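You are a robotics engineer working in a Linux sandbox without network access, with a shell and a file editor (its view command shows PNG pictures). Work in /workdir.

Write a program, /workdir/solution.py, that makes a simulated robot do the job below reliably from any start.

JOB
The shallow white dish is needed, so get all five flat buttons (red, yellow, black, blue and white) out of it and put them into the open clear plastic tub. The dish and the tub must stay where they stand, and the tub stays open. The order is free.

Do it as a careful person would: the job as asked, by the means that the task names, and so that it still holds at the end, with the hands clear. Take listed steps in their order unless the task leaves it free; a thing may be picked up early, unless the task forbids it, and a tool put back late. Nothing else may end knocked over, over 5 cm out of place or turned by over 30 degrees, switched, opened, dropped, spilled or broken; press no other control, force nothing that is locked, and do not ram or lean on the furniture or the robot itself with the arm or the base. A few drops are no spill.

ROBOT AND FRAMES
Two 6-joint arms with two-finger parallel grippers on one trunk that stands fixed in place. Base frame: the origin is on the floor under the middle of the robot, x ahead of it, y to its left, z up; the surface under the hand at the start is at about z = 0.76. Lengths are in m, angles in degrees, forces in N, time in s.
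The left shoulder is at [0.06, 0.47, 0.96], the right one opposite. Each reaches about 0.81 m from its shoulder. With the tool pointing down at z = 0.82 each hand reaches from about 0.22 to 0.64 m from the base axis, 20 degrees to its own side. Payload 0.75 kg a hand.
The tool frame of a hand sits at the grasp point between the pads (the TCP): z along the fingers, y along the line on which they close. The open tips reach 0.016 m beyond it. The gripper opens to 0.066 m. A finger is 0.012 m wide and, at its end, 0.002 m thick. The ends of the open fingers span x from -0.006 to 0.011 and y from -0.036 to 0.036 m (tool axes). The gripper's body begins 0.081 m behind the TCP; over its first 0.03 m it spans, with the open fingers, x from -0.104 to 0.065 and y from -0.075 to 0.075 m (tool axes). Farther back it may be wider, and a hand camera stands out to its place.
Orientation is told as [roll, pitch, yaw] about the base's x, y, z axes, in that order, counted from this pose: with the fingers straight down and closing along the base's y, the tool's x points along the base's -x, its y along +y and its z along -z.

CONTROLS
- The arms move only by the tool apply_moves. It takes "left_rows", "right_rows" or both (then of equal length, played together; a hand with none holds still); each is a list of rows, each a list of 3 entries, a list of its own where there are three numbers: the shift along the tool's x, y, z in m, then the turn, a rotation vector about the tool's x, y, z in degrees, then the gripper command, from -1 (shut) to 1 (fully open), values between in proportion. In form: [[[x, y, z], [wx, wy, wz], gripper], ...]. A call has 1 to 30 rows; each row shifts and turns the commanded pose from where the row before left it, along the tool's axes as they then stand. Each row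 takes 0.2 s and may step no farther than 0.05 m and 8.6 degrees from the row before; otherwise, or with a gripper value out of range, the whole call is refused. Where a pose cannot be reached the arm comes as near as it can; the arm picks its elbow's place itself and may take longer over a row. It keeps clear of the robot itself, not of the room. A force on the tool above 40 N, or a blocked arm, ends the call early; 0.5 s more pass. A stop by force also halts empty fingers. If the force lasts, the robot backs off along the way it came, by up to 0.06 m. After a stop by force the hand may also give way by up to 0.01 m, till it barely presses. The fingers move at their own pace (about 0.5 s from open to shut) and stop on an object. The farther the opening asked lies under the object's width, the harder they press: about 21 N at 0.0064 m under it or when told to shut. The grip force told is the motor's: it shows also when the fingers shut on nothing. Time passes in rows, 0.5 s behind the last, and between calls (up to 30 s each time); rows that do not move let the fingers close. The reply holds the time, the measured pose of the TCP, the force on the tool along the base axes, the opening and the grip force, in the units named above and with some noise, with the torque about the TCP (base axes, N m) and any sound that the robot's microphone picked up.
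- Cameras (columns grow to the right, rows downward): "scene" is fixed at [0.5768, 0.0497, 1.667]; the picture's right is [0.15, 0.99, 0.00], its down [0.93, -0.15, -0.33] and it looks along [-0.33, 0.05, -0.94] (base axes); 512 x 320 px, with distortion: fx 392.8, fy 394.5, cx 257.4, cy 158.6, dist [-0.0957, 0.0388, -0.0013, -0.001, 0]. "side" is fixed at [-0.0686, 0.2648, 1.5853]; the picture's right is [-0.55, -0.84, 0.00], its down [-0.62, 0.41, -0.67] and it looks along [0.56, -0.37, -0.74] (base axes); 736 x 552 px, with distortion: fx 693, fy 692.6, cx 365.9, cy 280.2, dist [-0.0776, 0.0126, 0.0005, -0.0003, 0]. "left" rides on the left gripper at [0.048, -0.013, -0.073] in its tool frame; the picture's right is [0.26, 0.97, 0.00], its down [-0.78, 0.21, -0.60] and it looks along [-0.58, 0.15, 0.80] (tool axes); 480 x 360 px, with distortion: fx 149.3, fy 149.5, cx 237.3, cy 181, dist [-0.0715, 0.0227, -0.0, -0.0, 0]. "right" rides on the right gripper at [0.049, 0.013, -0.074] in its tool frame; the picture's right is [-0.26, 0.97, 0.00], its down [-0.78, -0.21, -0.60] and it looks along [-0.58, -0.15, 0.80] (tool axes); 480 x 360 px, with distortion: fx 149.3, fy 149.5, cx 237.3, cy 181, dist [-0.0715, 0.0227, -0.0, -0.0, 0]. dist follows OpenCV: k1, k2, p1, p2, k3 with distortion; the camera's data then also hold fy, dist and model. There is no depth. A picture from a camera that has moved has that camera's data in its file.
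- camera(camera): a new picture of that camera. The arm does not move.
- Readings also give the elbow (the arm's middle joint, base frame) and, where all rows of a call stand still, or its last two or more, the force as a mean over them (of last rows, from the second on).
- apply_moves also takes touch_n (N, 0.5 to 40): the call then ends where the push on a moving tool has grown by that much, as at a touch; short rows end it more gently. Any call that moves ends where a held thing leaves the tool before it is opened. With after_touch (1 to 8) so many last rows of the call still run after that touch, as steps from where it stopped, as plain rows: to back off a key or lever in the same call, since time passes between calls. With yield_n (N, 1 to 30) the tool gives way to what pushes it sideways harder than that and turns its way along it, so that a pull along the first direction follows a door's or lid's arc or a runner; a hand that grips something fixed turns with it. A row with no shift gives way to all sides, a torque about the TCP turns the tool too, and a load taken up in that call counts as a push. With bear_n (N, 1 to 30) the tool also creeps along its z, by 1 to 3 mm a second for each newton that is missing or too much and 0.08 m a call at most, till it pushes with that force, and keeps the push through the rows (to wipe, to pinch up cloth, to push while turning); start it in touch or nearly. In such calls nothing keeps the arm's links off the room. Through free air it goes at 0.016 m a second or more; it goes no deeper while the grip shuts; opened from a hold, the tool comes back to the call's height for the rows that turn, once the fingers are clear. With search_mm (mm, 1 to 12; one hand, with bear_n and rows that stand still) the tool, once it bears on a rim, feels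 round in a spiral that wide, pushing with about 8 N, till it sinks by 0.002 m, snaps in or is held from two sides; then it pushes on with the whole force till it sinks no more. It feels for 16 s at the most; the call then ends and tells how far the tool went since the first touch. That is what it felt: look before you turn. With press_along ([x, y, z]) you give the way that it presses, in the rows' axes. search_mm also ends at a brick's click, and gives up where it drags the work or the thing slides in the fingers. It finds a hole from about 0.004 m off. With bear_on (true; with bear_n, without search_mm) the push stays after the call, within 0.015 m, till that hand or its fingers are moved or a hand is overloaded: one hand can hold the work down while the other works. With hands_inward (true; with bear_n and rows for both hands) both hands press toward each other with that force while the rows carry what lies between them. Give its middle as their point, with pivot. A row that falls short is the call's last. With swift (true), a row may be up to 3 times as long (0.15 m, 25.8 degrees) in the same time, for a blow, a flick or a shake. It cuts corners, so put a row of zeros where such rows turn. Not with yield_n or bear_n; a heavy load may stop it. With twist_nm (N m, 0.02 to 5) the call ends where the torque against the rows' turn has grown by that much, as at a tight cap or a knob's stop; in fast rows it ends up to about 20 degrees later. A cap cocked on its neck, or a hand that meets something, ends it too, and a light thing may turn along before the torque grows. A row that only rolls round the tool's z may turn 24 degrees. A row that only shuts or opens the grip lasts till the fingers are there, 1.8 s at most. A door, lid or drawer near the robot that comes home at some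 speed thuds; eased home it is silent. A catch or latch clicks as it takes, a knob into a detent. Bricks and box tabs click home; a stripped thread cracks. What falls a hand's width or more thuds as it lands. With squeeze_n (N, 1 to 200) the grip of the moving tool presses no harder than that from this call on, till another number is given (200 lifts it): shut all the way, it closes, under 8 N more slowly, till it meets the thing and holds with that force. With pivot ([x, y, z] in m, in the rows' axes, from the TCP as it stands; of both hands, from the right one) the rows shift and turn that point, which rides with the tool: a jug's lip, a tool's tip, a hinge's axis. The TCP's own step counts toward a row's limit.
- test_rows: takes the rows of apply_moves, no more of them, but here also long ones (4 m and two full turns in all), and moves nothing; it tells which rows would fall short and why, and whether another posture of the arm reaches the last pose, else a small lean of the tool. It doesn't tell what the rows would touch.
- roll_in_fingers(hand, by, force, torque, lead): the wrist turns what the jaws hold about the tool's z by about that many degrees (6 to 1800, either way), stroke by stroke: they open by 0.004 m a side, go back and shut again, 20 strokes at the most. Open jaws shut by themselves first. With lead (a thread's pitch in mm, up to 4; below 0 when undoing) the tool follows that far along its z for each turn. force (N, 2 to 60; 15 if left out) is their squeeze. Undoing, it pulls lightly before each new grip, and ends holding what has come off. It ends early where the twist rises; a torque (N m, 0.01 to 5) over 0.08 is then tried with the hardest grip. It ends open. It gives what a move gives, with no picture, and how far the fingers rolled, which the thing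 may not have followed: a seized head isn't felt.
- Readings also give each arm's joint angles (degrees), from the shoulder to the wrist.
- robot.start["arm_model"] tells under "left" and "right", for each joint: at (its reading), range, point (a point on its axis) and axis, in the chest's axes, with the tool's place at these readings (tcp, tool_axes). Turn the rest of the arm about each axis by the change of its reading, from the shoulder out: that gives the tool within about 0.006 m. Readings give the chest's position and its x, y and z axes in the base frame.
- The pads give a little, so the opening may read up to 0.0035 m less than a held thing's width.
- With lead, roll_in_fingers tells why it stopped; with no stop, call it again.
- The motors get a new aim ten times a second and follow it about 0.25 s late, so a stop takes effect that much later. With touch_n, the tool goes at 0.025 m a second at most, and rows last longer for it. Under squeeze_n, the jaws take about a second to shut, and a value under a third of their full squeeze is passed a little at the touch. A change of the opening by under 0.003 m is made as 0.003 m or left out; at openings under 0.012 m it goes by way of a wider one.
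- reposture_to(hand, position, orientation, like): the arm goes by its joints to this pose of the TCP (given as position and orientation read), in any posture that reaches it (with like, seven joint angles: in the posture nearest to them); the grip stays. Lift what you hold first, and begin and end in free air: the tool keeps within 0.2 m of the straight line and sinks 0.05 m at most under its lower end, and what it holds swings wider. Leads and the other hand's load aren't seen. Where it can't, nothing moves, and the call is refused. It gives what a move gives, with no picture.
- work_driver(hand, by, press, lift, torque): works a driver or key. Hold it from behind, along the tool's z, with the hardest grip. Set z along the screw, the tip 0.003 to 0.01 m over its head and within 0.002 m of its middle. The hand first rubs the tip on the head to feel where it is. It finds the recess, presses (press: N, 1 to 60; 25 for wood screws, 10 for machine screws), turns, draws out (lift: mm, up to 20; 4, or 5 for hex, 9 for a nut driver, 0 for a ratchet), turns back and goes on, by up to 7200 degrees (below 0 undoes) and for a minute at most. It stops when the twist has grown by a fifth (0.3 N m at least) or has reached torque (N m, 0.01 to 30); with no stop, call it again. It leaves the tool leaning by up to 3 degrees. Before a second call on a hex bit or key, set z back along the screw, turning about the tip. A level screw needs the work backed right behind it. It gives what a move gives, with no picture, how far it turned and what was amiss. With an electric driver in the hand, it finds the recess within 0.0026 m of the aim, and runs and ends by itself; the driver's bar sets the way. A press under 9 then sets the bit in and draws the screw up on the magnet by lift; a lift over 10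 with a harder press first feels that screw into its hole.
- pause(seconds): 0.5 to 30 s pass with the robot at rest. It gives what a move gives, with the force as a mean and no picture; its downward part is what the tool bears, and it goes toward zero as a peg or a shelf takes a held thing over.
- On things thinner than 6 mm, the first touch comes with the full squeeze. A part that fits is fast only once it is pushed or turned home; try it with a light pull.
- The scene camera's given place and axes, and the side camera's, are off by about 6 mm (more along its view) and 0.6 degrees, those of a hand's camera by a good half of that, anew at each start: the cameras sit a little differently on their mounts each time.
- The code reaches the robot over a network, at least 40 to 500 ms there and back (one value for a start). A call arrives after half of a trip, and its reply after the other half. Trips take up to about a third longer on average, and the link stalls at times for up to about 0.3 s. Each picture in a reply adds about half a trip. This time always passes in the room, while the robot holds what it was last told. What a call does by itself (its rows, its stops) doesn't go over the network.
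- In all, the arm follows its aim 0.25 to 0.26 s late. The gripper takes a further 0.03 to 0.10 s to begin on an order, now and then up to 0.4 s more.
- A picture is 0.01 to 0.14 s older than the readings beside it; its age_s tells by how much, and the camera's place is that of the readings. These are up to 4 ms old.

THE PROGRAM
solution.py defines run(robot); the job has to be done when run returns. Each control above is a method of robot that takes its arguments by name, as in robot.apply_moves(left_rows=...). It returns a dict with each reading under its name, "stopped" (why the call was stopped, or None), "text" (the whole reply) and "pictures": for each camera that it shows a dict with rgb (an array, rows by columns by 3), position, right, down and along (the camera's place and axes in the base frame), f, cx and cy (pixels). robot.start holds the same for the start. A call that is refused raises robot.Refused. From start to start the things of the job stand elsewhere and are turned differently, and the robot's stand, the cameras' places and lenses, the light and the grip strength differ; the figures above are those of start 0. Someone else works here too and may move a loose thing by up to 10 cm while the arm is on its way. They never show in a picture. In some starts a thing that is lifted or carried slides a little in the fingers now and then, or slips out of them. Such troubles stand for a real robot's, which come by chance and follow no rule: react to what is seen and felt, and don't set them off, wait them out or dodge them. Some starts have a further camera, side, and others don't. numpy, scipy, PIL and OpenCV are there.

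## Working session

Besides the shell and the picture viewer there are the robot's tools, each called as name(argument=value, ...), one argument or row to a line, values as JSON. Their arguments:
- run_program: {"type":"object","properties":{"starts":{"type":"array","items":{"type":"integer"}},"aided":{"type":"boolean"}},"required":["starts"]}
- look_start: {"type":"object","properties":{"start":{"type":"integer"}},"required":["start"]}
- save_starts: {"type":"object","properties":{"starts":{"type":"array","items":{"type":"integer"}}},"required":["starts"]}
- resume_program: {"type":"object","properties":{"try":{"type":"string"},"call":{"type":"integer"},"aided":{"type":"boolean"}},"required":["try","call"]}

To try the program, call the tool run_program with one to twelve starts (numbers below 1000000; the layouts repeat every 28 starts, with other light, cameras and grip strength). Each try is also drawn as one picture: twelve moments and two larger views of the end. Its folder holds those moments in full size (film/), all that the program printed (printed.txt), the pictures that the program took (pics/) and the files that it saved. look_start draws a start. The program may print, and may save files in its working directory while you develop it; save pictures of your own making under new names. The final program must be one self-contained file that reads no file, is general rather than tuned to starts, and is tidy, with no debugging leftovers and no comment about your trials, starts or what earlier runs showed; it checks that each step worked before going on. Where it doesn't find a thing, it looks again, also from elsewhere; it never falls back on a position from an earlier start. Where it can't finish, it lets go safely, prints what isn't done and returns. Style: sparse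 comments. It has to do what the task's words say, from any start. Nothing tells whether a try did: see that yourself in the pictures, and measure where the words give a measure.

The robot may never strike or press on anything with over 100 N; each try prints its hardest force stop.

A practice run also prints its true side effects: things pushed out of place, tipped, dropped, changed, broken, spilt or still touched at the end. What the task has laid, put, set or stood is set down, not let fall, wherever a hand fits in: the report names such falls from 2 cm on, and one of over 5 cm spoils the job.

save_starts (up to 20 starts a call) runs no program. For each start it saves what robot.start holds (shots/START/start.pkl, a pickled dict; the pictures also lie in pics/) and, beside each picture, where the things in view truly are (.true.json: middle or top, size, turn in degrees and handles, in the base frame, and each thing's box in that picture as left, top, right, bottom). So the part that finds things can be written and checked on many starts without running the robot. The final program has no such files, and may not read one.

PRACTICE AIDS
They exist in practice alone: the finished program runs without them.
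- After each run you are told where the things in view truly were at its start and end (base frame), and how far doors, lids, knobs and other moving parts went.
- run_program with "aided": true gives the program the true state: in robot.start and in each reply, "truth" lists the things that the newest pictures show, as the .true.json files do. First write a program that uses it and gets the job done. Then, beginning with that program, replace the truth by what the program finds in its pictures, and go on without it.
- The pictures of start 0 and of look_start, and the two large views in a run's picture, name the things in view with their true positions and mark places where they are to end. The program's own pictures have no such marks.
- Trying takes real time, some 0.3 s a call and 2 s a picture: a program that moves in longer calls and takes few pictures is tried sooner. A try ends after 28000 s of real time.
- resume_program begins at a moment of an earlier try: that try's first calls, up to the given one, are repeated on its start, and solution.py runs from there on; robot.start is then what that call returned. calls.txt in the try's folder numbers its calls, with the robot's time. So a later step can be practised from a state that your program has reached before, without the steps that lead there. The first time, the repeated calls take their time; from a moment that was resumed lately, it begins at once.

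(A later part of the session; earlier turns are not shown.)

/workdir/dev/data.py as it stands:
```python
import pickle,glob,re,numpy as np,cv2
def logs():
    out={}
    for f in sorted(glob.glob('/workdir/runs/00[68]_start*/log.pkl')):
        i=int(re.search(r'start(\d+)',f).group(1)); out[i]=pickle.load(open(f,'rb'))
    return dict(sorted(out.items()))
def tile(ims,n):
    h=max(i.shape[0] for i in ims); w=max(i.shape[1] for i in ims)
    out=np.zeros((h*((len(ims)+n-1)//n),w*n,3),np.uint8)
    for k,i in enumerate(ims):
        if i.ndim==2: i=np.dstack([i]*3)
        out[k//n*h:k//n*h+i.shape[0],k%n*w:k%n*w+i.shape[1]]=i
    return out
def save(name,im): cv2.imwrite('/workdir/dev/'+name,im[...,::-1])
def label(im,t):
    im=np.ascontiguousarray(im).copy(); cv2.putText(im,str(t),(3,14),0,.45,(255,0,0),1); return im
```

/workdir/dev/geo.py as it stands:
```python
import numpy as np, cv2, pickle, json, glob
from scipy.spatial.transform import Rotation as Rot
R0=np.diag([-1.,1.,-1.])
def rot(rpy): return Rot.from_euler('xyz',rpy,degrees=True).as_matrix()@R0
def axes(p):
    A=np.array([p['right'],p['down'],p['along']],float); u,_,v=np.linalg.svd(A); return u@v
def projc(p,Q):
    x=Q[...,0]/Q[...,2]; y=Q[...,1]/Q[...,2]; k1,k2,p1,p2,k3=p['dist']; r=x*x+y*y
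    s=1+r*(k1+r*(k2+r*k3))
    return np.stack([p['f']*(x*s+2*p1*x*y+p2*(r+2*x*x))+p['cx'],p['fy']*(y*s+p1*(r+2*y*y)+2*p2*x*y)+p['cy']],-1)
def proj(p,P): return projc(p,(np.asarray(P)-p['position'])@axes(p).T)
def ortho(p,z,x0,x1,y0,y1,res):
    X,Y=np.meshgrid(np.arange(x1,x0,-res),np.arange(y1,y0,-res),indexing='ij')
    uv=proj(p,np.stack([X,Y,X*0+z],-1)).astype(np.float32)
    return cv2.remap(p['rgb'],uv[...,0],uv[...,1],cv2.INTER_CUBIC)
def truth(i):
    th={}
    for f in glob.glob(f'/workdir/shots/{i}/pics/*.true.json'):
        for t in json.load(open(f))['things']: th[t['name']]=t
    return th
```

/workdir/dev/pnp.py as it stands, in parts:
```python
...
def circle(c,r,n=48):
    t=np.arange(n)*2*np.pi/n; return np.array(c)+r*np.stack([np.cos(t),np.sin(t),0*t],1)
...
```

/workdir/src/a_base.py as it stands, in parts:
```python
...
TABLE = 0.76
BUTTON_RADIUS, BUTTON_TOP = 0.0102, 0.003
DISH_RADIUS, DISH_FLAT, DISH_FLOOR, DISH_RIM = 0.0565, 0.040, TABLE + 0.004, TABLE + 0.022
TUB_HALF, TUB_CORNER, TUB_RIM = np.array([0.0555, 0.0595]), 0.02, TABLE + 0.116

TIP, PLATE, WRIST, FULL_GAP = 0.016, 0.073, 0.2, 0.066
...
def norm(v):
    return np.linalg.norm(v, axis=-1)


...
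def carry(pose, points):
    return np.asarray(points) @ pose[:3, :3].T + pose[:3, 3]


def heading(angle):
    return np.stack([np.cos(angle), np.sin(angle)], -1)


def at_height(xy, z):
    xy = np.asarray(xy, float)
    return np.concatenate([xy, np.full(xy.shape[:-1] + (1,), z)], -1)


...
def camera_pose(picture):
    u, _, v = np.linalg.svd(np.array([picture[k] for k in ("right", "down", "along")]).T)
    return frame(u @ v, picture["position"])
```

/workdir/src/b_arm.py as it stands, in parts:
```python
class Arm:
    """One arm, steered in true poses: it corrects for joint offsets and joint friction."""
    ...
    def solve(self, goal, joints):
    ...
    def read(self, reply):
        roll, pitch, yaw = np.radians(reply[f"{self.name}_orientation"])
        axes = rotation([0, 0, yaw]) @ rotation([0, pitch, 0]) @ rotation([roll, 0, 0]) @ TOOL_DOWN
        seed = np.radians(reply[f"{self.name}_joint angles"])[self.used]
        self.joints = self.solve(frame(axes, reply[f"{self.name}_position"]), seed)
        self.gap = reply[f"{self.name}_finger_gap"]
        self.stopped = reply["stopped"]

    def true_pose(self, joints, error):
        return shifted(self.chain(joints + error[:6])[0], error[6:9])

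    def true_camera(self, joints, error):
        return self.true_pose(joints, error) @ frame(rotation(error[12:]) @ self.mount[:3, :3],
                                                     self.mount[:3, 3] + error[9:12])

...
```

View /workdir/dev/v.png

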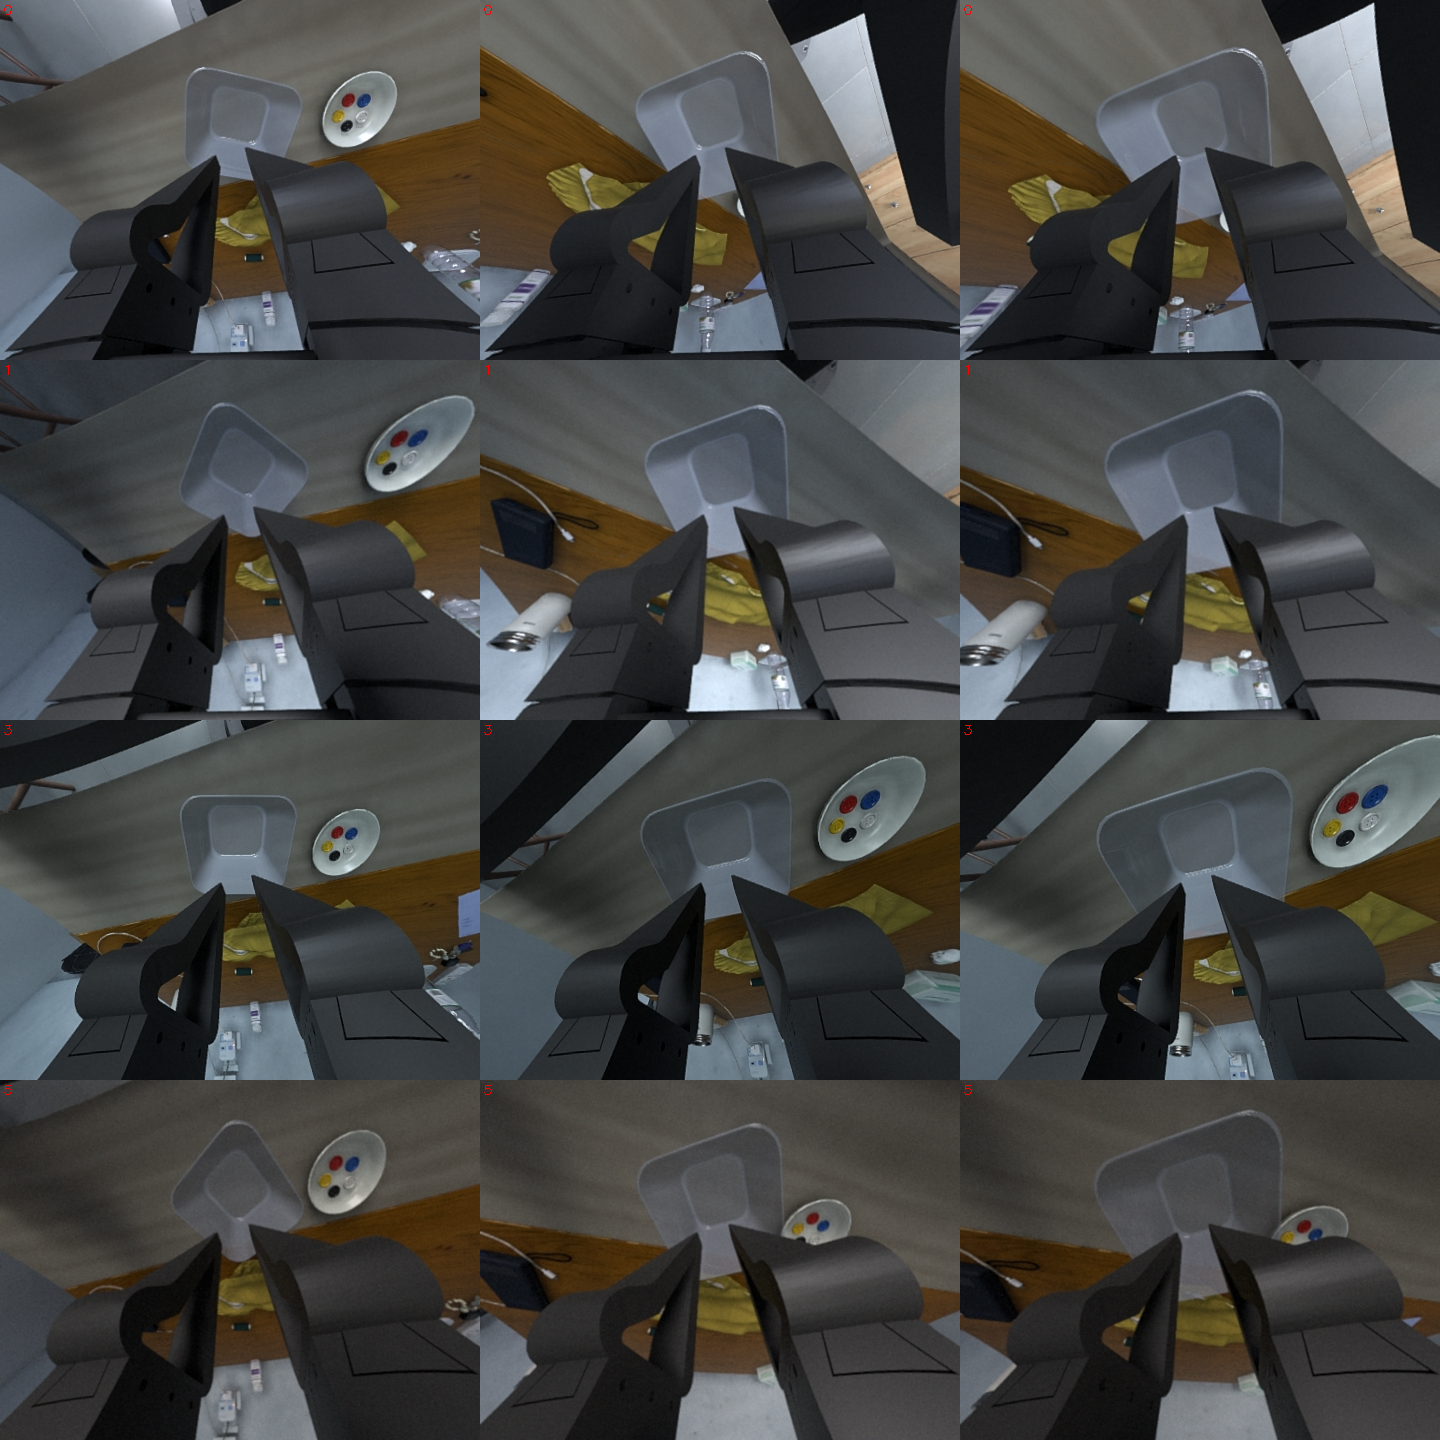

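View /workdir/dev/v2.png

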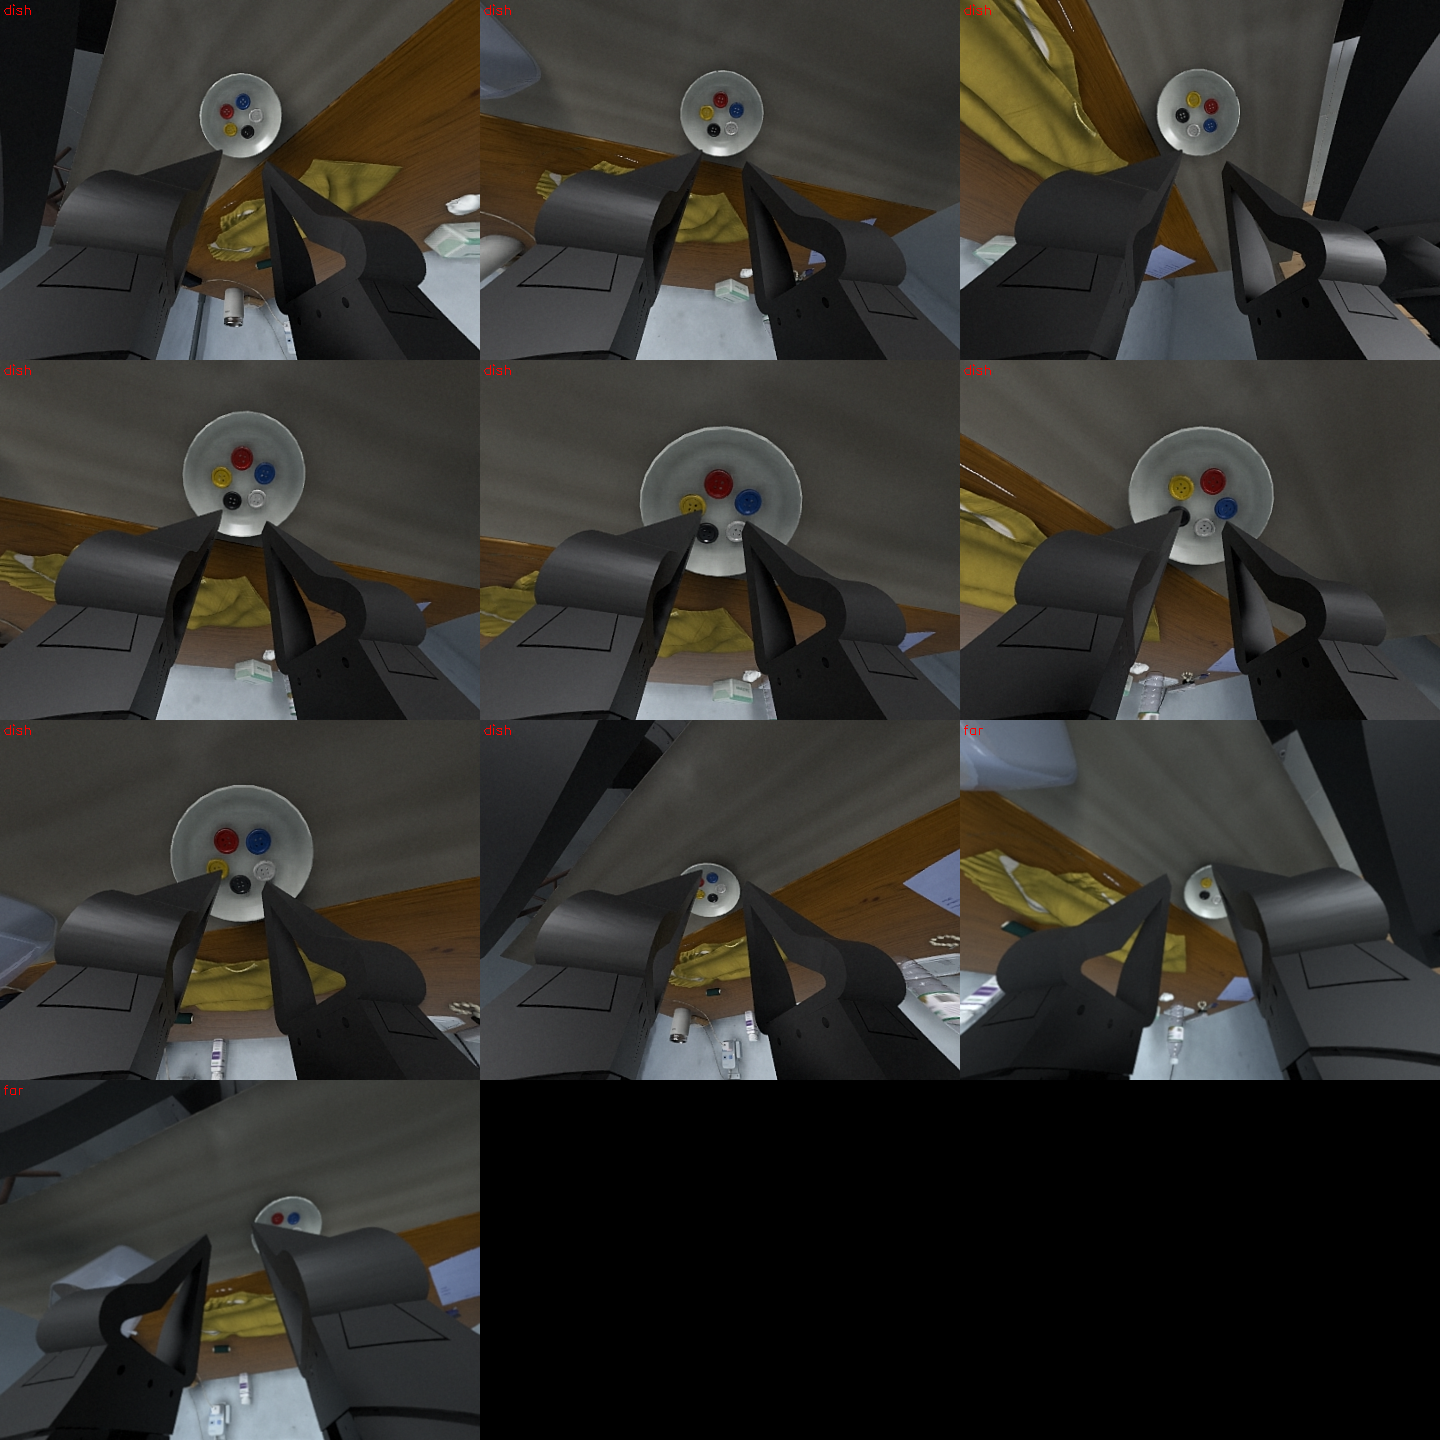

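```bash
cd /workdir/dev; python -c "
from data import *
from geo import *
L=logs()
ims=[]
for i in L:
  for e in [e for e in L[i]['log'] if e['tag']=='tub'][:1]:
    t=[t for t in e['truth'] if t['name']=='plastic tub'][0]; c=t['centre']; y=np.radians(t['yaw'])
    a=(np.arange(400)-199.5)*.0005; U,V=np.meshgrid(a,a,indexing='ij')
    P=np.stack([c[0]+U*np.cos(y)-V*np.sin(y),c[1]+U*np.sin(y)+V*np.cos(y),U*0+.876],-1)
    uv=proj(e['pic'],P).astype(np.float32); o=cv2.remap(e['pic']['rgb'],uv[...,0],uv[...,1],cv2.INTER_CUBIC)
    o=np.clip(o*1.6,0,255).astype(np.uint8)
    cv2.rectangle(o,(200-120,200-112),(200+120,200+112),(0,255,0),1)
    ims.append(label(o,i))
save('v.png',tile(ims[:12],4))
"
```

```text
(no output)
```

View /workdir/dev/v.png

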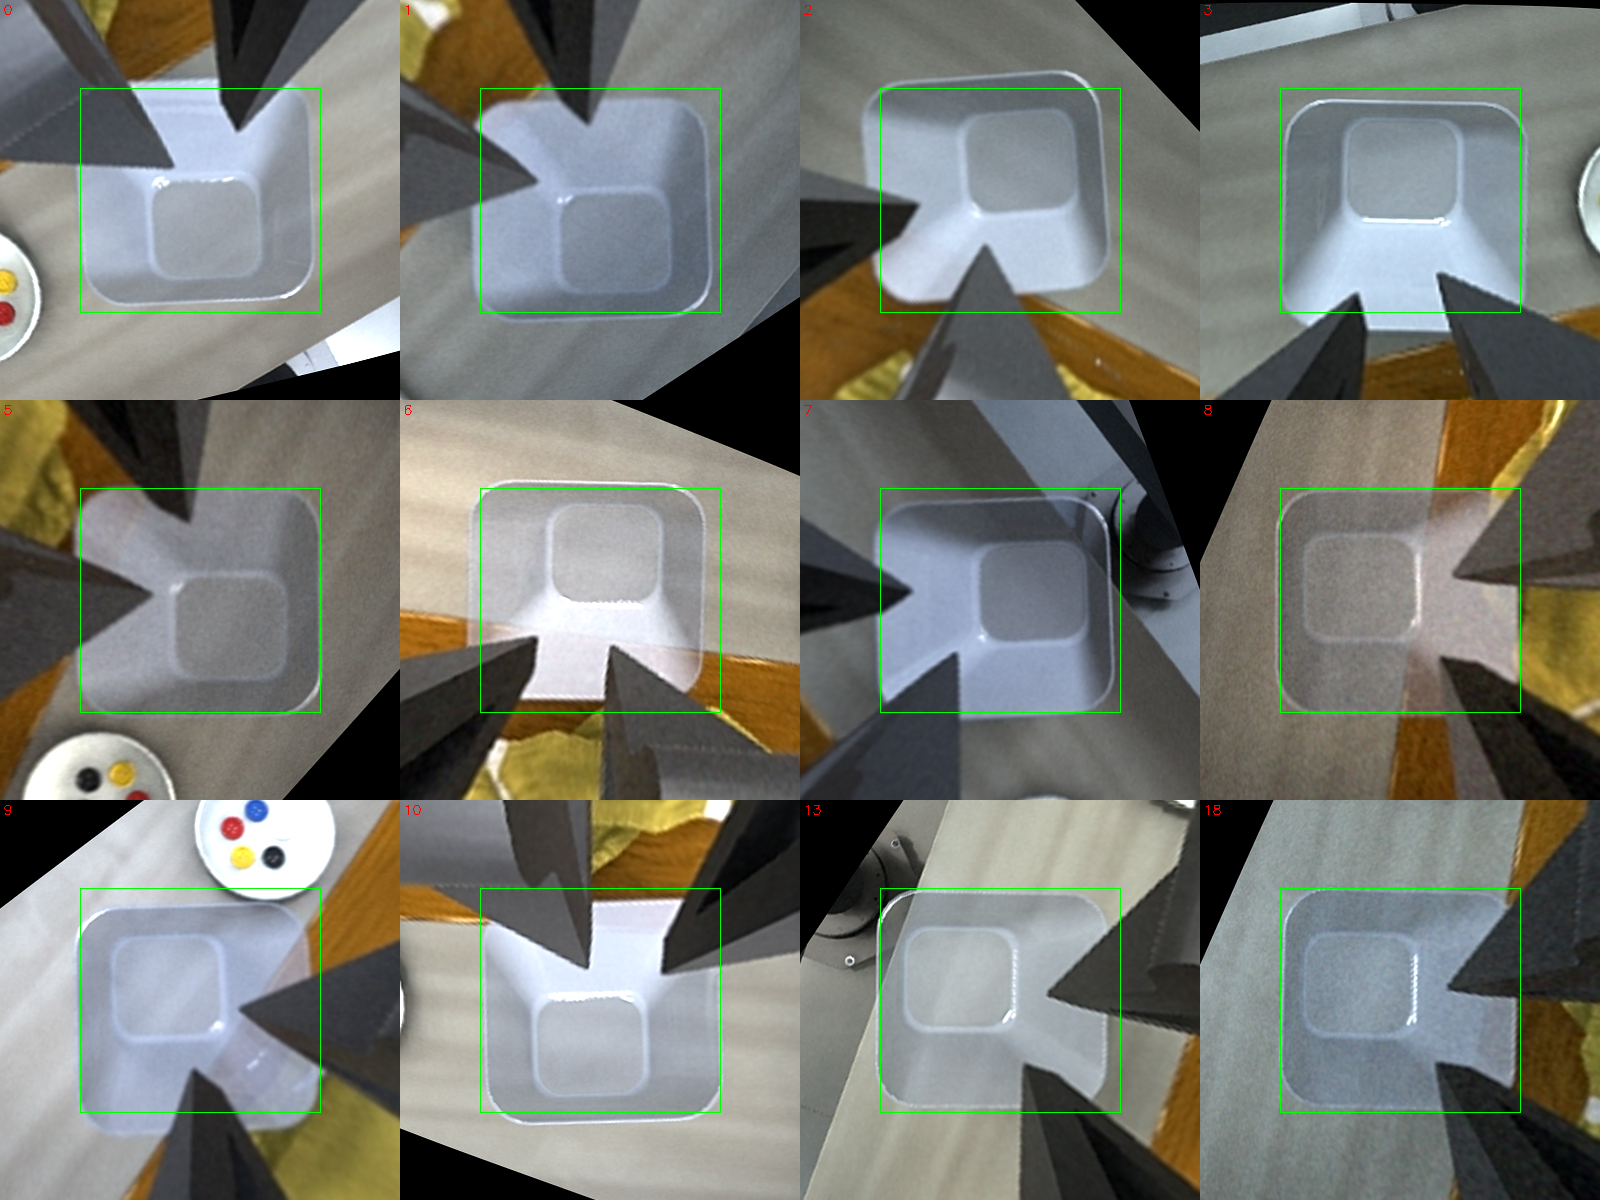

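```bash
cd /workdir; cat > src/c_see.py <<'E'

@dataclass(frozen=True)
class Shape:
    """A level outline: a rectangle with rounded corners, or a circle."""

    half: tuple
    corner: float

    def distance(self, points):
        beyond = np.abs(points) - (np.array(self.half) - self.corner)
        return norm(np.maximum(beyond, 0)) + np.minimum(beyond.max(-1), 0) - self.corner

    def outline(self, count):
        points = heading(np.arange(count) * 2 * np.pi / count) * np.mean(self.half)
        limit = np.array(self.half) - self.corner
        core = np.clip(points, -limit, limit)
        normals = (points - core) / norm(points - core)[:, None]
        return core + self.corner * normals, normals


BUTTON = Shape((BUTTON_RADIUS, BUTTON_RADIUS), BUTTON_RADIUS)
DISH = Shape((DISH_RADIUS, DISH_RADIUS), DISH_RADIUS)
TUB = Shape((0.0555, 0.0595), 0.022)


@dataclass
class Thing:
    shape: Shape
    xy: np.ndarray
    z: float
    yaw: float = 0.0
    score: float = 0.0
    scale: float = 1.0
    colour: str = ""

    @property
    def point(self):
        return at_height(self.xy, self.z)

    def distance(self, points):
        """How far the points lie outside the outline, seen from above."""
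        return self.shape.distance(turned(np.asarray(points)[..., :2] - self.xy, -self.yaw))


class Shot:
    """A picture, the place it was taken from and the part of it that the fingers leave free."""

    def __init__(self, picture, pose, hidden=()):
        self.pose = pose
        self.lens = np.array([picture["f"], picture.get("fy", picture["f"])])
        self.middle = np.array([picture["cx"], picture["cy"]])
        self.dist = picture.get("dist", [0] * 5)
        self.tones = cv2.GaussianBlur(np.log(np.float32(picture["rgb"]) + 8), (0, 0), 0.6)
        self.free = np.zeros(self.tones.shape[:2], np.float32)
        self.free[3:-3, 3:-3] = 1
        for corners in hidden:
            cv2.fillConvexPoly(self.free, cv2.convexHull(self.pixels(corners).round().astype(np.int32)), 0)

    def pixels(self, points, pose=None):
        local = carry(np.linalg.inv(self.pose if pose is None else pose), points)
        x, y = np.moveaxis(local[..., :2] / np.maximum(local[..., 2:], 0.2 * norm(local)[..., None]), -1, 0)
        k1, k2, p1, p2, k3 = self.dist
        r = x * x + y * y
        bulge = 1 + r * (k1 + r * (k2 + r * k3))
        bent = np.stack([x * bulge + 2 * p1 * x * y + p2 * (r + 2 * x * x),
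                         y * bulge + 2 * p2 * x * y + p1 * (r + 2 * y * y)], -1)
        return bent * self.lens + self.middle

    def grain(self, point):
        """The size of a pixel on a level surface at that point."""
        (a, b), (c, d) = self.pixels(point + 0.001 * np.eye(3)[:2]) - self.pixels(point)
        return 0.001 / max(np.sqrt(abs(a * d - b * c)), 1e-3)

    def sample(self, xy, z):
        pixels = np.float32(self.pixels(at_height(xy, z)))
        return (cv2.remap(self.tones, pixels, None, cv2.INTER_CUBIC, borderMode=cv2.BORDER_REPLICATE),
                cv2.remap(self.free, pixels, None, cv2.INTER_NEAREST))

    def tone(self, thing, scales):
        """The median tone on scaled copies of the thing's outline."""
        points = turned(thing.shape.outline(40)[0], thing.yaw)
        tones, free = self.sample(thing.xy + np.array(scales)[:, None, None] * points, thing.z)
        return np.median(tones[free >= free.max()], 0)


def grid(centre, half, cell):
    steps = [np.arange(-n, n + 1) * cell for n in np.int32(np.broadcast_to(half, 2) / cell)]
    return np.stack(np.meshgrid(*steps, indexing="ij"), -1) + centre


def match(shot, shape, z, centre, half, cell, yaws=(0,), scales=(0.96, 1, 1.04), least=0.3):
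    """Places at height z where edges run along the shape's outline, best first."""
    extent = 1.3 * max(shape.half) + 3 * cell
    places = grid(centre, np.add(half, extent), cell)
    tones, free = shot.sample(places, z)
    along, across = np.gradient(cv2.GaussianBlur(tones, (0, 0), 0.7), axis=(0, 1))
    weight = free / ((along ** 2 + across ** 2).sum(-1) + 3 * (0.005 * min(1, cell / 0.001)) ** 2)
    cosine, sine = (along ** 2 - across ** 2).sum(-1) * weight, (2 * along * across).sum(-1) * weight
    trials, scores = [(yaw, scale) for yaw in yaws for scale in scales], []
    for yaw, scale in trials:
        distance = shape.distance(turned(grid(0, extent, cell), -yaw) / scale)
        angle = 2 * np.arctan2(*np.gradient(distance)[::-1])
        band = np.exp(-0.5 * (distance / (0.8 * cell)) ** 2)
        band /= band.sum()
        agreement, seen = (cv2.filter2D(cosine, -1, band * np.cos(angle)) + cv2.filter2D(sine, -1, band * np.sin(angle)),
                           cv2.filter2D(free, -1, band))
        scores.append(agreement / np.maximum(seen, 0.7))
    best, which = np.max(scores, 0), np.argmax(scores, 0)
    peaks = (best == ndimage.maximum_filter(best, int(1.2 * shape.half[0] / cell) | 1)) & (best > least)
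    peaks &= (np.abs(places - centre) <= half).all(-1)
    found = [Thing(shape, places[i, j], z, trials[which[i, j]][0], float(best[i, j]), trials[which[i, j]][1])
             for i, j in np.argwhere(peaks)]
    return sorted(found, key=lambda thing: -thing.score)


def sharpen(shot, thing):
    """Fit the thing's outline to the nearest edges; returns the share of it that they confirm."""
    grain = shot.grain(thing.point)
    points, normals = thing.shape.outline(96 if thing.shape != BUTTON else 32)
    size = np.mean(thing.shape.half)
    for width in (3.0, 2.0, 1.5):
        arms, out = turned(points, thing.yaw), turned(normals, thing.yaw)
        span = max(width * grain, 0.02 * width * size)
        offsets = np.linspace(-span, span, 25)
        tones, free = shot.sample((thing.xy + thing.scale * arms)[:, None] + offsets[:, None] * out[:, None], thing.z)
        strength = norm(np.gradient(ndimage.gaussian_filter1d(tones, 1, axis=1), axis=1))
        edges = offsets[(strength * np.exp(-0.7 * (offsets / span) ** 2)).argmax(1)]
        effect = np.c_[out, arms[:, 0] * out[:, 1] - arms[:, 1] * out[:, 0], (arms * out).sum(1)]
        miss, seen, tolerance = edges, free.min(1), max(0.5 * grain, 0.012 * size)
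        for _ in range(5):
            weighed = effect.T * seen / (1 + (miss / tolerance) ** 2)
            change = np.linalg.solve(weighed @ effect + np.diag([0.1, 0.1, size ** 2, size ** 2]), weighed @ edges)
            miss = edges - effect @ change
        thing.xy, thing.yaw, thing.scale = thing.xy + change[:2], thing.yaw + change[2], thing.scale + change[3]
    return float(np.mean(seen * (np.abs(miss) < 1.5 * tolerance)))
E
python - <<'E'
import re
s=open('/workdir/src/a_base.py').read()
s=s.replace('TUB_HALF, TUB_CORNER, TUB_RIM = np.array([0.0555, 0.0595]), 0.02, TABLE + 0.116','TUB_FLOOR, TUB_RIM = TABLE + 0.005, TABLE + 0.116')
s=s.replace('def at_height(','''def turned(xy, angle):
    return xy @ np.array([heading(angle), heading(angle + np.pi / 2)])


def at_height(''')
open('/workdir/src/a_base.py','w').write(s)
E
cat > dev/lib.py <<'E'
import sys,glob,os
src=''.join(open(f).read() for f in sorted(glob.glob('/workdir/src/[a-s]_*.py')))
open('/workdir/dev/cur.py','w').write(src)
from cur import *
from data import *
np.set_printoptions(suppress=True,precision=2,linewidth=190)
class Fake:
    def __init__(s,start): s.start=start
def tr(truth,name): return [t for t in truth if t['name']==name]
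E
cd dev; cat > t1.py <<'E'
from lib import *
import time
L=logs()
for i,d in L.items():
    T={t['name']:t for e in d['log'][:2][::-1] for t in e['truth']}
    for e in d['log'][:2]:
        s=Shot(e['pic'],camera_pose(e['pic'])); t0=time.time()
        c=match(s,DISH,DISH_RIM,np.array([.4,0]),(.25,.42),.002,least=.15); t1=time.time()
        q=sharpen(s,c[0]); 
        msg=f"{i} {e['cam']:5} dish {c[0].score:.2f} {c[1].score if len(c)>1 else 0:.2f} q{q:.2f} sc{c[0].scale:.2f} err {(c[0].xy-T['button dish']['centre'][:2])*1000}"
        e0=c[0].xy-T['button dish']['centre'][:2]
        c=match(s,TUB,TUB_RIM,np.array([.4,0]),(.25,.42),.002,yaws=np.radians(np.arange(0,180,5)),scales=(1,),least=.15); t2=time.time()
        q=sharpen(s,c[0]); t=T['plastic tub']
        bl=lambda c:(lambda v:v[2]-v[0])(s.tone(c,(.5,.7,.85))-s.tone(c,(1.15,1.3)))
        print(msg,f"| tub {c[0].score:.2f} {c[1].score:.2f} blue {bl(c[0]):.2f} {bl(c[1]):.2f} q{q:.2f} sc{c[0].scale:.2f} err {(c[0].xy-t['centre'][:2]-e0)*1000} yaw {(np.degrees(c[0].yaw)-t['yaw']+90)%180-90:.1f} t {t1-t0:.1f} {t2-t1:.1f}")
E
python t1.py
```

```text
0 scene dish 0.94 0.60 q1.00 sc1.03 err [15.38 10.33] | tub 0.81 0.61 blue 0.12 0.06 q0.96 sc0.98 err [1.1  1.28] yaw -0.0 t 0.1 0.7
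0 side  dish 0.93 0.59 q1.00 sc1.03 err [-0.31  2.64] | tub 0.86 0.68 blue 0.26 0.07 q0.97 sc0.99 err [ 0.46 -0.11] yaw -0.3 t 0.1 0.7
1 scene dish 0.93 0.54 q1.00 sc1.02 err [ 0.2 -1.5] | tub 0.81 0.60 blue 0.11 0.13 q0.98 sc0.98 err [3.14 2.29] yaw 0.6 t 0.1 0.6
1 side  dish 0.94 0.52 q1.00 sc1.03 err [-5.7  -1.92] | tub 0.73 0.62 blue 0.08 -0.03 q0.92 sc1.00 err [0.61 0.2 ] yaw 1.2 t 0.1 0.7
2 scene dish 0.94 0.50 q1.00 sc1.04 err [-4.24  8.86] | tub 0.84 0.62 blue 0.14 0.09 q1.00 sc0.99 err [-0.19 -1.31] yaw -0.1 t 0.1 0.6
2 side  dish 0.91 0.44 q1.00 sc1.03 err [-10.57 -12.52] | tub 0.74 0.63 blue 0.15 0.07 q0.95 sc0.99 err [-0.11 -1.9 ] yaw 0.7 t 0.1 0.7Traceback (most recent call last):
  File "/workdir/dev/t1.py", line 10, in <module>
    msg=f"{i} {e['cam']:5} dish {c[0].score:.2f} {c[1].score if len(c)>1 else 0:.2f} q{q:.2f} sc{c[0].scale:.2f} err {(c[0].xy-T['button dish']['centre'][:2])*1000}"
                                                                                                                               ~^^^^^^^^^^^^^^^
KeyError: 'button dish'
```

```bash
cd /workdir/dev; sed -i "s/^from lib import \*/from lib import *\nimport geo/; s/T={t\['name'\].*/T=geo.truth(i)/" t1.py; python t1.py
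```

```text
0 scene dish 0.94 0.60 q1.00 sc1.03 err [15.38 10.33] | tub 0.81 0.61 blue 0.12 0.06 q0.96 sc0.98 err [1.1  1.28] yaw -0.0 t 0.1 0.7
0 side  dish 0.93 0.59 q1.00 sc1.03 err [-0.31  2.64] | tub 0.86 0.68 blue 0.26 0.07 q0.97 sc0.99 err [ 0.46 -0.11] yaw -0.3 t 0.1 0.6
1 scene dish 0.93 0.54 q1.00 sc1.02 err [ 0.2 -1.5] | tub 0.81 0.60 blue 0.11 0.13 q0.98 sc0.98 err [3.14 2.29] yaw 0.6 t 0.1 0.6
1 side  dish 0.94 0.52 q1.00 sc1.03 err [-5.7  -1.92] | tub 0.73 0.62 blue 0.08 -0.03 q0.92 sc1.00 err [0.61 0.2 ] yaw 1.2 t 0.1 0.7
2 scene dish 0.94 0.50 q1.00 sc1.04 err [-4.24  8.86] | tub 0.84 0.62 blue 0.14 0.09 q1.00 sc0.99 err [-0.19 -1.31] yaw -0.1 t 0.1 0.6
2 side  dish 0.91 0.44 q1.00 sc1.03 err [-10.57 -12.52] | tub 0.74 0.63 blue 0.15 0.07 q0.95 sc0.99 err [-0.11 -1.9 ] yaw 0.7 t 0.1 0.6
3 scene dish 0.95 0.52 q1.00 sc1.03 err [ -1.44 -12.06] | tub 0.84 0.66 blue 0.16 0.08 q1.00 sc0.99 err [0.7 3. ] yaw -0.9 t 0.1 0.7
3 side  dish 0.92 0.55 q1.00 sc1.03 err [-4.43  0.45] | tub 0.76 0.63 blue 0.08 0.08 q0.96 sc1.00 err [-0.51  2.27] yaw -0.4 t 0.1 0.6
5 scene dish 0.96 0.54 q1.00 sc1.03 err [2.06 4.11] | tub 0.79 0.65 blue 0.19 0.06 q0.98 sc1.00 err [0.83 1.11] yaw -1.2 t 0.1 0.7
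5 side  dish 0.86 0.53 q0.92 sc1.01 err [ 0.17 -4.77] | tub 0.63 0.52 blue 0.05 0.04 q0.92 sc0.98 err [2.83 0.68] yaw 0.2 t 0.1 0.7
6 scene dish 0.92 0.46 q1.00 sc1.03 err [-6.16 -2.66] | tub 0.79 0.62 blue 0.11 0.06 q0.92 sc0.99 err [3.21 2.03] yaw -0.4 t 0.1 0.7
6 side  dish 0.94 0.49 q1.00 sc1.03 err [7.05 0.85] | tub 0.84 0.78 blue 1.62 0.13 q0.64 sc1.03 err [204.2  433.25] yaw 21.1 t 0.1 0.7
7 scene dish 0.94 0.52 q1.00 sc1.03 err [ 2.56 -4.64] | tub 0.87 0.58 blue 0.19 0.04 q0.99 sc0.98 err [2.   3.34] yaw -0.5 t 0.1 0.7
7 side  dish 0.88 0.49 q0.97 sc1.01 err [ 2.6  -2.72] | tub 0.76 0.61 blue 0.21 0.10 q0.93 sc1.01 err [-0.72  0.6 ] yaw 0.5 t 0.1 0.6
8 scene dish 0.92 0.53 q1.00 sc1.03 err [ 8.68 -4.89] | tub 0.82 0.62 blue 0.14 0.10 q0.99 sc0.98 err [0.55 0.78] yaw -0.2 t 0.1 0.7
8 side  dish 0.93 0.46 q0.97 sc1.03 err [-2.57 -0.16] | tub 0.70 0.55 blue 0.14 0.13 q0.89 sc0.98 err [2.22 1.18] yaw 0.9 t 0.1 0.7
9 scene dish 0.96 0.48 q1.00 sc1.04 err [-3.7   3.95] | tub 0.71 0.55 blue 0.15 0.07 q0.90 sc1.01 err [2.88 1.04] yaw -1.5 t 0.1 0.7
9 side  dish 0.93 0.40 q1.00 sc1.04 err [ 1.55 -4.73] | tub 0.78 0.58 blue 0.15 -0.04 q0.95 sc0.99 err [ 1.1  -0.96] yaw 0.0 t 0.1 0.7
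10 scene dish 0.92 0.61 q1.00 sc1.03 err [ 6.17 -0.65] | tub 0.86 0.65 blue 0.15 0.06 q0.98 sc0.99 err [-1.64  1.09] yaw -0.8 t 0.1 0.7
10 side  dish 0.94 0.50 q0.99 sc1.03 err [-0.75 -2.75] | tub 0.77 0.66 blue 0.56 1.72 q0.91 sc0.99 err [1.44 1.46] yaw 0.3 t 0.1 0.7
13 scene dish 0.94 0.59 q1.00 sc1.03 err [-14.51  -5.48] | tub 0.73 0.65 blue 0.12 0.09 q0.86 sc1.01 err [1.8  0.65] yaw -0.7 t 0.1 0.7
13 side  dish 0.92 0.57 q1.00 sc1.04 err [-6.47 -3.88] | tub 0.70 0.54 blue 0.07 0.08 q0.97 sc1.03 err [-1.14 -1.61] yaw -0.1 t 0.1 0.7
18 scene dish 0.95 0.60 q1.00 sc1.03 err [0.67 2.41] | tub 0.80 0.63 blue 0.13 0.08 q0.97 sc0.98 err [ 3.24 -0.03] yaw 0.2 t 0.1 0.7
18 side  dish 0.95 0.48 q1.00 sc1.05 err [4.29 6.51] | tub 0.82 0.61 blue 0.25 1.38 q0.82 sc1.01 err [ 0.57 -5.56] yaw 0.3 t 0.1 0.7
19 scene dish 0.94 0.55 q1.00 sc1.04 err [-5.02 -4.8 ] | tub 0.81 0.70 blue 0.12 -0.03 q0.96 sc0.98 err [-0.9   2.04] yaw -0.1 t 0.1 0.7
19 side  dish 0.95 0.54 q0.97 sc1.03 err [0.55 5.71] | tub 0.84 0.68 blue 0.13 0.15 q1.00 sc0.99 err [ 2.58 -1.  ] yaw 0.7 t 0.1 0.7
21 scene dish 0.93 0.49 q1.00 sc1.03 err [-5.06 -6.  ] | tub 0.74 0.49 blue 0.14 0.05 q0.95 sc0.98 err [2.32 2.99] yaw -0.7 t 0.1 0.7
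21 side  dish 0.94 0.49 q1.00 sc1.03 err [3.3  0.81] | tub 0.79 0.61 blue 0.15 0.09 q0.96 sc0.99 err [ 1.78 -0.9 ] yaw -0.2 t 0.1 0.7
```

```bash
cd /workdir; sed -i 's/DISH_RIM = 0.0565,/DISH_RIM = 0.058,/' src/a_base.py; cd dev; cat > t2.py <<'E'
from lib import *
import geo
L=logs()
def hidden(a,joints,gap):
    pose=a.true_pose(joints,a.error); out=[]
    for s in(-1,1):
        out.append(carry(pose,[[x*w,s*(gap/2+y),z] for z,w,t in((TIP,.006,.002),(-.05,.027,.028)) for x in(-1,1) for y in(0,t)]))
    return out
ims=[];rows=[]
for i,d in L.items():
    A={n:Arm(Fake(d['start']),n) for n in('left','right')}; T=geo.truth(i); D=np.array(T['button dish']['centre'][:2])
    for k,e in enumerate(d['log']):
        if e['tag']!='dish': continue
        a=A[e['hand']]; s=Shot(e['pic'],a.true_camera(e['joints'],a.error),hidden(a,e['joints'],e['gap']))
        c=match(s,DISH,DISH_RIM,D,.08,.002,least=.15); q=sharpen(s,c[0])
        b=match(s,BUTTON,.767,c[0].xy,.06,.001,scales=(.92,1,1.08,1.16),least=.25)[:7]; qs=[sharpen(s,x) for x in b]
        if i in(0,6,19): print(i,k,f"dish {c[0].score:.2f} {c[1].score if len(c)>1 else 0:.2f} q{q:.2f} sc{c[0].scale:.2f}",' '.join(f"{x.score:.2f}/{q:.2f}/{x.scale:.2f}" for x,q in zip(b,qs)))
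        im=e['pic']['rgb'].copy(); im[s.free==0,1]+=25
        im=cv2.resize(im[40:200,160:320],None,fx=2,fy=2,interpolation=cv2.INTER_CUBIC)
        for x in b+c[:1]:
            if x.score<.45: continue
            uv=(s.pixels(at_height(x.xy+x.scale*x.shape.outline(24)[0],x.z))-[160,40]+.5)*2-.5
            for u in uv: cv2.circle(im,tuple(np.int32(u.round())),0,(0,255,0))
        if i in(0,6,19): ims.append(label(im,f'{i} {k}'))
save('v.png',tile(ims,5))
E
python t2.py
```

```text
0 2 dish 0.90 0.00 q0.94 sc0.97 0.98/1.00/0.94 0.98/1.00/0.89 0.98/1.00/0.92 0.95/1.00/0.86 0.72/0.94/0.99 0.64/0.94/1.31 0.60/0.91/0.98
0 3 dish 0.93 0.27 q0.95 sc0.97 0.99/1.00/0.88 0.98/1.00/0.93 0.98/1.00/0.90 0.96/1.00/0.88 0.70/0.78/1.09 0.65/0.88/1.01 0.60/0.88/0.96
0 4 dish 0.95 0.00 q1.00 sc0.97 0.98/1.00/0.91 0.97/1.00/0.91 0.97/1.00/0.92 0.96/1.00/0.89 0.63/0.91/1.25 0.60/0.94/0.98 0.56/0.78/1.13
0 5 dish 0.89 0.27 q0.83 sc0.95 0.98/0.97/0.93 0.97/1.00/0.89 0.97/1.00/0.88 0.96/1.00/0.90 0.74/0.97/1.05 0.74/0.75/1.02 0.68/0.94/0.97
0 6 dish 0.77 0.24 q0.67 sc0.93 0.98/1.00/0.96 0.97/0.97/0.94 0.92/0.72/0.90 0.88/0.69/0.90 0.77/0.84/1.12 0.73/1.00/1.02 0.56/0.72/0.96
0 7 dish 0.82 0.00 q0.71 sc0.93 0.98/0.94/0.92 0.97/0.84/0.94 0.96/1.00/0.86 0.92/0.66/0.92 0.73/1.00/1.02 0.70/0.50/1.01 0.69/1.00/0.94
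0 8 dish 0.88 0.30 q0.71 sc0.94 0.97/1.00/0.95 0.97/0.94/0.94 0.97/0.91/0.95 0.85/0.59/0.88 0.76/0.81/1.04 0.69/1.00/0.95 0.62/0.81/1.01
0 9 dish 0.92 0.00 q0.66 sc1.01 0.98/1.00/0.90 0.98/1.00/0.92 0.80/0.94/1.11 0.53/0.78/1.06 0.52/0.16/0.91 0.51/0.69/1.40 0.39/0.84/1.52
6 2 dish 0.89 0.00 q0.99 sc0.99 0.98/1.00/0.97 0.98/1.00/0.94 0.97/1.00/1.00 0.97/1.00/0.91 0.67/0.91/0.96 0.67/0.88/0.93 0.66/0.88/1.32
6 3 dish 0.93 0.00 q1.00 sc0.99 0.99/1.00/0.92 0.99/1.00/0.94 0.98/1.00/0.99 0.96/1.00/0.91 0.75/0.88/0.92 0.70/1.00/0.85 0.68/0.91/1.20
6 4 dish 0.93 0.00 q1.00 sc0.99 0.99/1.00/0.94 0.98/1.00/0.99 0.98/1.00/0.99 0.97/1.00/0.93 0.63/0.91/0.94 0.63/0.91/0.85 0.59/0.94/1.29
6 5 dish 0.85 0.32 q0.84 sc0.99 0.98/1.00/0.97 0.98/0.91/0.97 0.98/0.97/1.02 0.98/1.00/0.90 0.72/0.97/0.95 0.70/0.97/0.99 0.70/0.78/1.02
6 6 dish 0.82 0.00 q0.67 sc0.97 0.98/1.00/1.01 0.97/1.00/0.99 0.96/1.00/1.01 0.75/0.81/0.93 0.70/0.75/0.99 0.57/0.78/0.91 0.50/0.50/1.18
6 7 dish 0.81 0.00 q0.72 sc0.98 0.98/0.88/0.99 0.96/1.00/0.90 0.91/1.00/1.01 0.90/0.78/0.98 0.82/0.84/1.05 0.71/0.72/0.98 0.71/0.78/1.01
6 8 dish 0.83 0.21 q0.72 sc0.98 0.99/1.00/1.02 0.98/1.00/1.01 0.96/1.00/0.99 0.73/1.00/0.99 0.72/0.78/0.95 0.72/0.81/1.04 0.48/0.47/1.05
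6 9 dish 0.90 0.30 q0.74 sc0.96 0.98/1.00/0.90 0.97/1.00/0.95 0.67/0.97/1.06 0.55/0.44/0.95 0.54/0.94/0.95 0.54/0.78/1.32 0.46/0.78/1.34
19 2 dish 0.86 0.00 q0.98 sc0.98 0.99/1.00/0.91 0.99/0.97/0.88 0.98/1.00/0.94 0.97/1.00/0.85 0.64/0.94/0.87 0.58/0.75/1.02 0.53/0.84/1.11
19 3 dish 0.93 0.00 q0.99 sc0.99 0.99/1.00/0.84 0.98/1.00/0.88 0.97/1.00/0.93 0.95/1.00/0.86 0.71/1.00/1.01 0.63/0.88/1.05 0.59/0.88/1.10
19 4 dish 0.88 0.00 q0.95 sc0.99 0.99/1.00/0.86 0.98/1.00/0.88 0.98/1.00/0.91 0.95/1.00/0.86 0.70/0.78/1.03 0.59/0.72/0.95 0.57/0.84/1.15
19 5 dish 0.88 0.36 q0.84 sc0.97 0.98/1.00/0.92 0.97/1.00/0.86 0.97/0.97/0.89 0.96/1.00/0.93 0.78/1.00/1.00 0.63/0.91/1.24 0.61/0.91/1.02
19 6 dish 0.83 0.00 q0.66 sc0.96 0.97/1.00/0.89 0.94/0.97/0.98 0.86/0.94/0.90 0.74/0.78/0.97 0.69/0.81/1.02 0.51/0.47/0.97 0.49/0.84/1.12
19 7 dish 0.88 0.00 q0.70 sc0.96 0.97/1.00/0.92 0.97/1.00/0.85 0.94/0.97/0.95 0.78/0.75/0.97 0.70/0.78/1.02 0.69/0.81/1.00 0.67/0.78/1.18
19 8 dish 0.89 0.32 q0.73 sc0.96 0.97/0.91/0.91 0.96/0.88/0.95 0.91/0.97/0.92 0.70/0.75/0.97 0.67/0.88/0.90 0.62/0.81/0.95 0.60/0.75/1.24
19 9 dish 0.71 0.50 q0.54 sc0.98 0.97/1.00/0.80 0.96/1.00/0.90 0.69/0.88/1.06 0.59/0.94/1.13 0.59/0.94/0.82 0.53/0.94/0.68 0.52/0.88/1.11
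```

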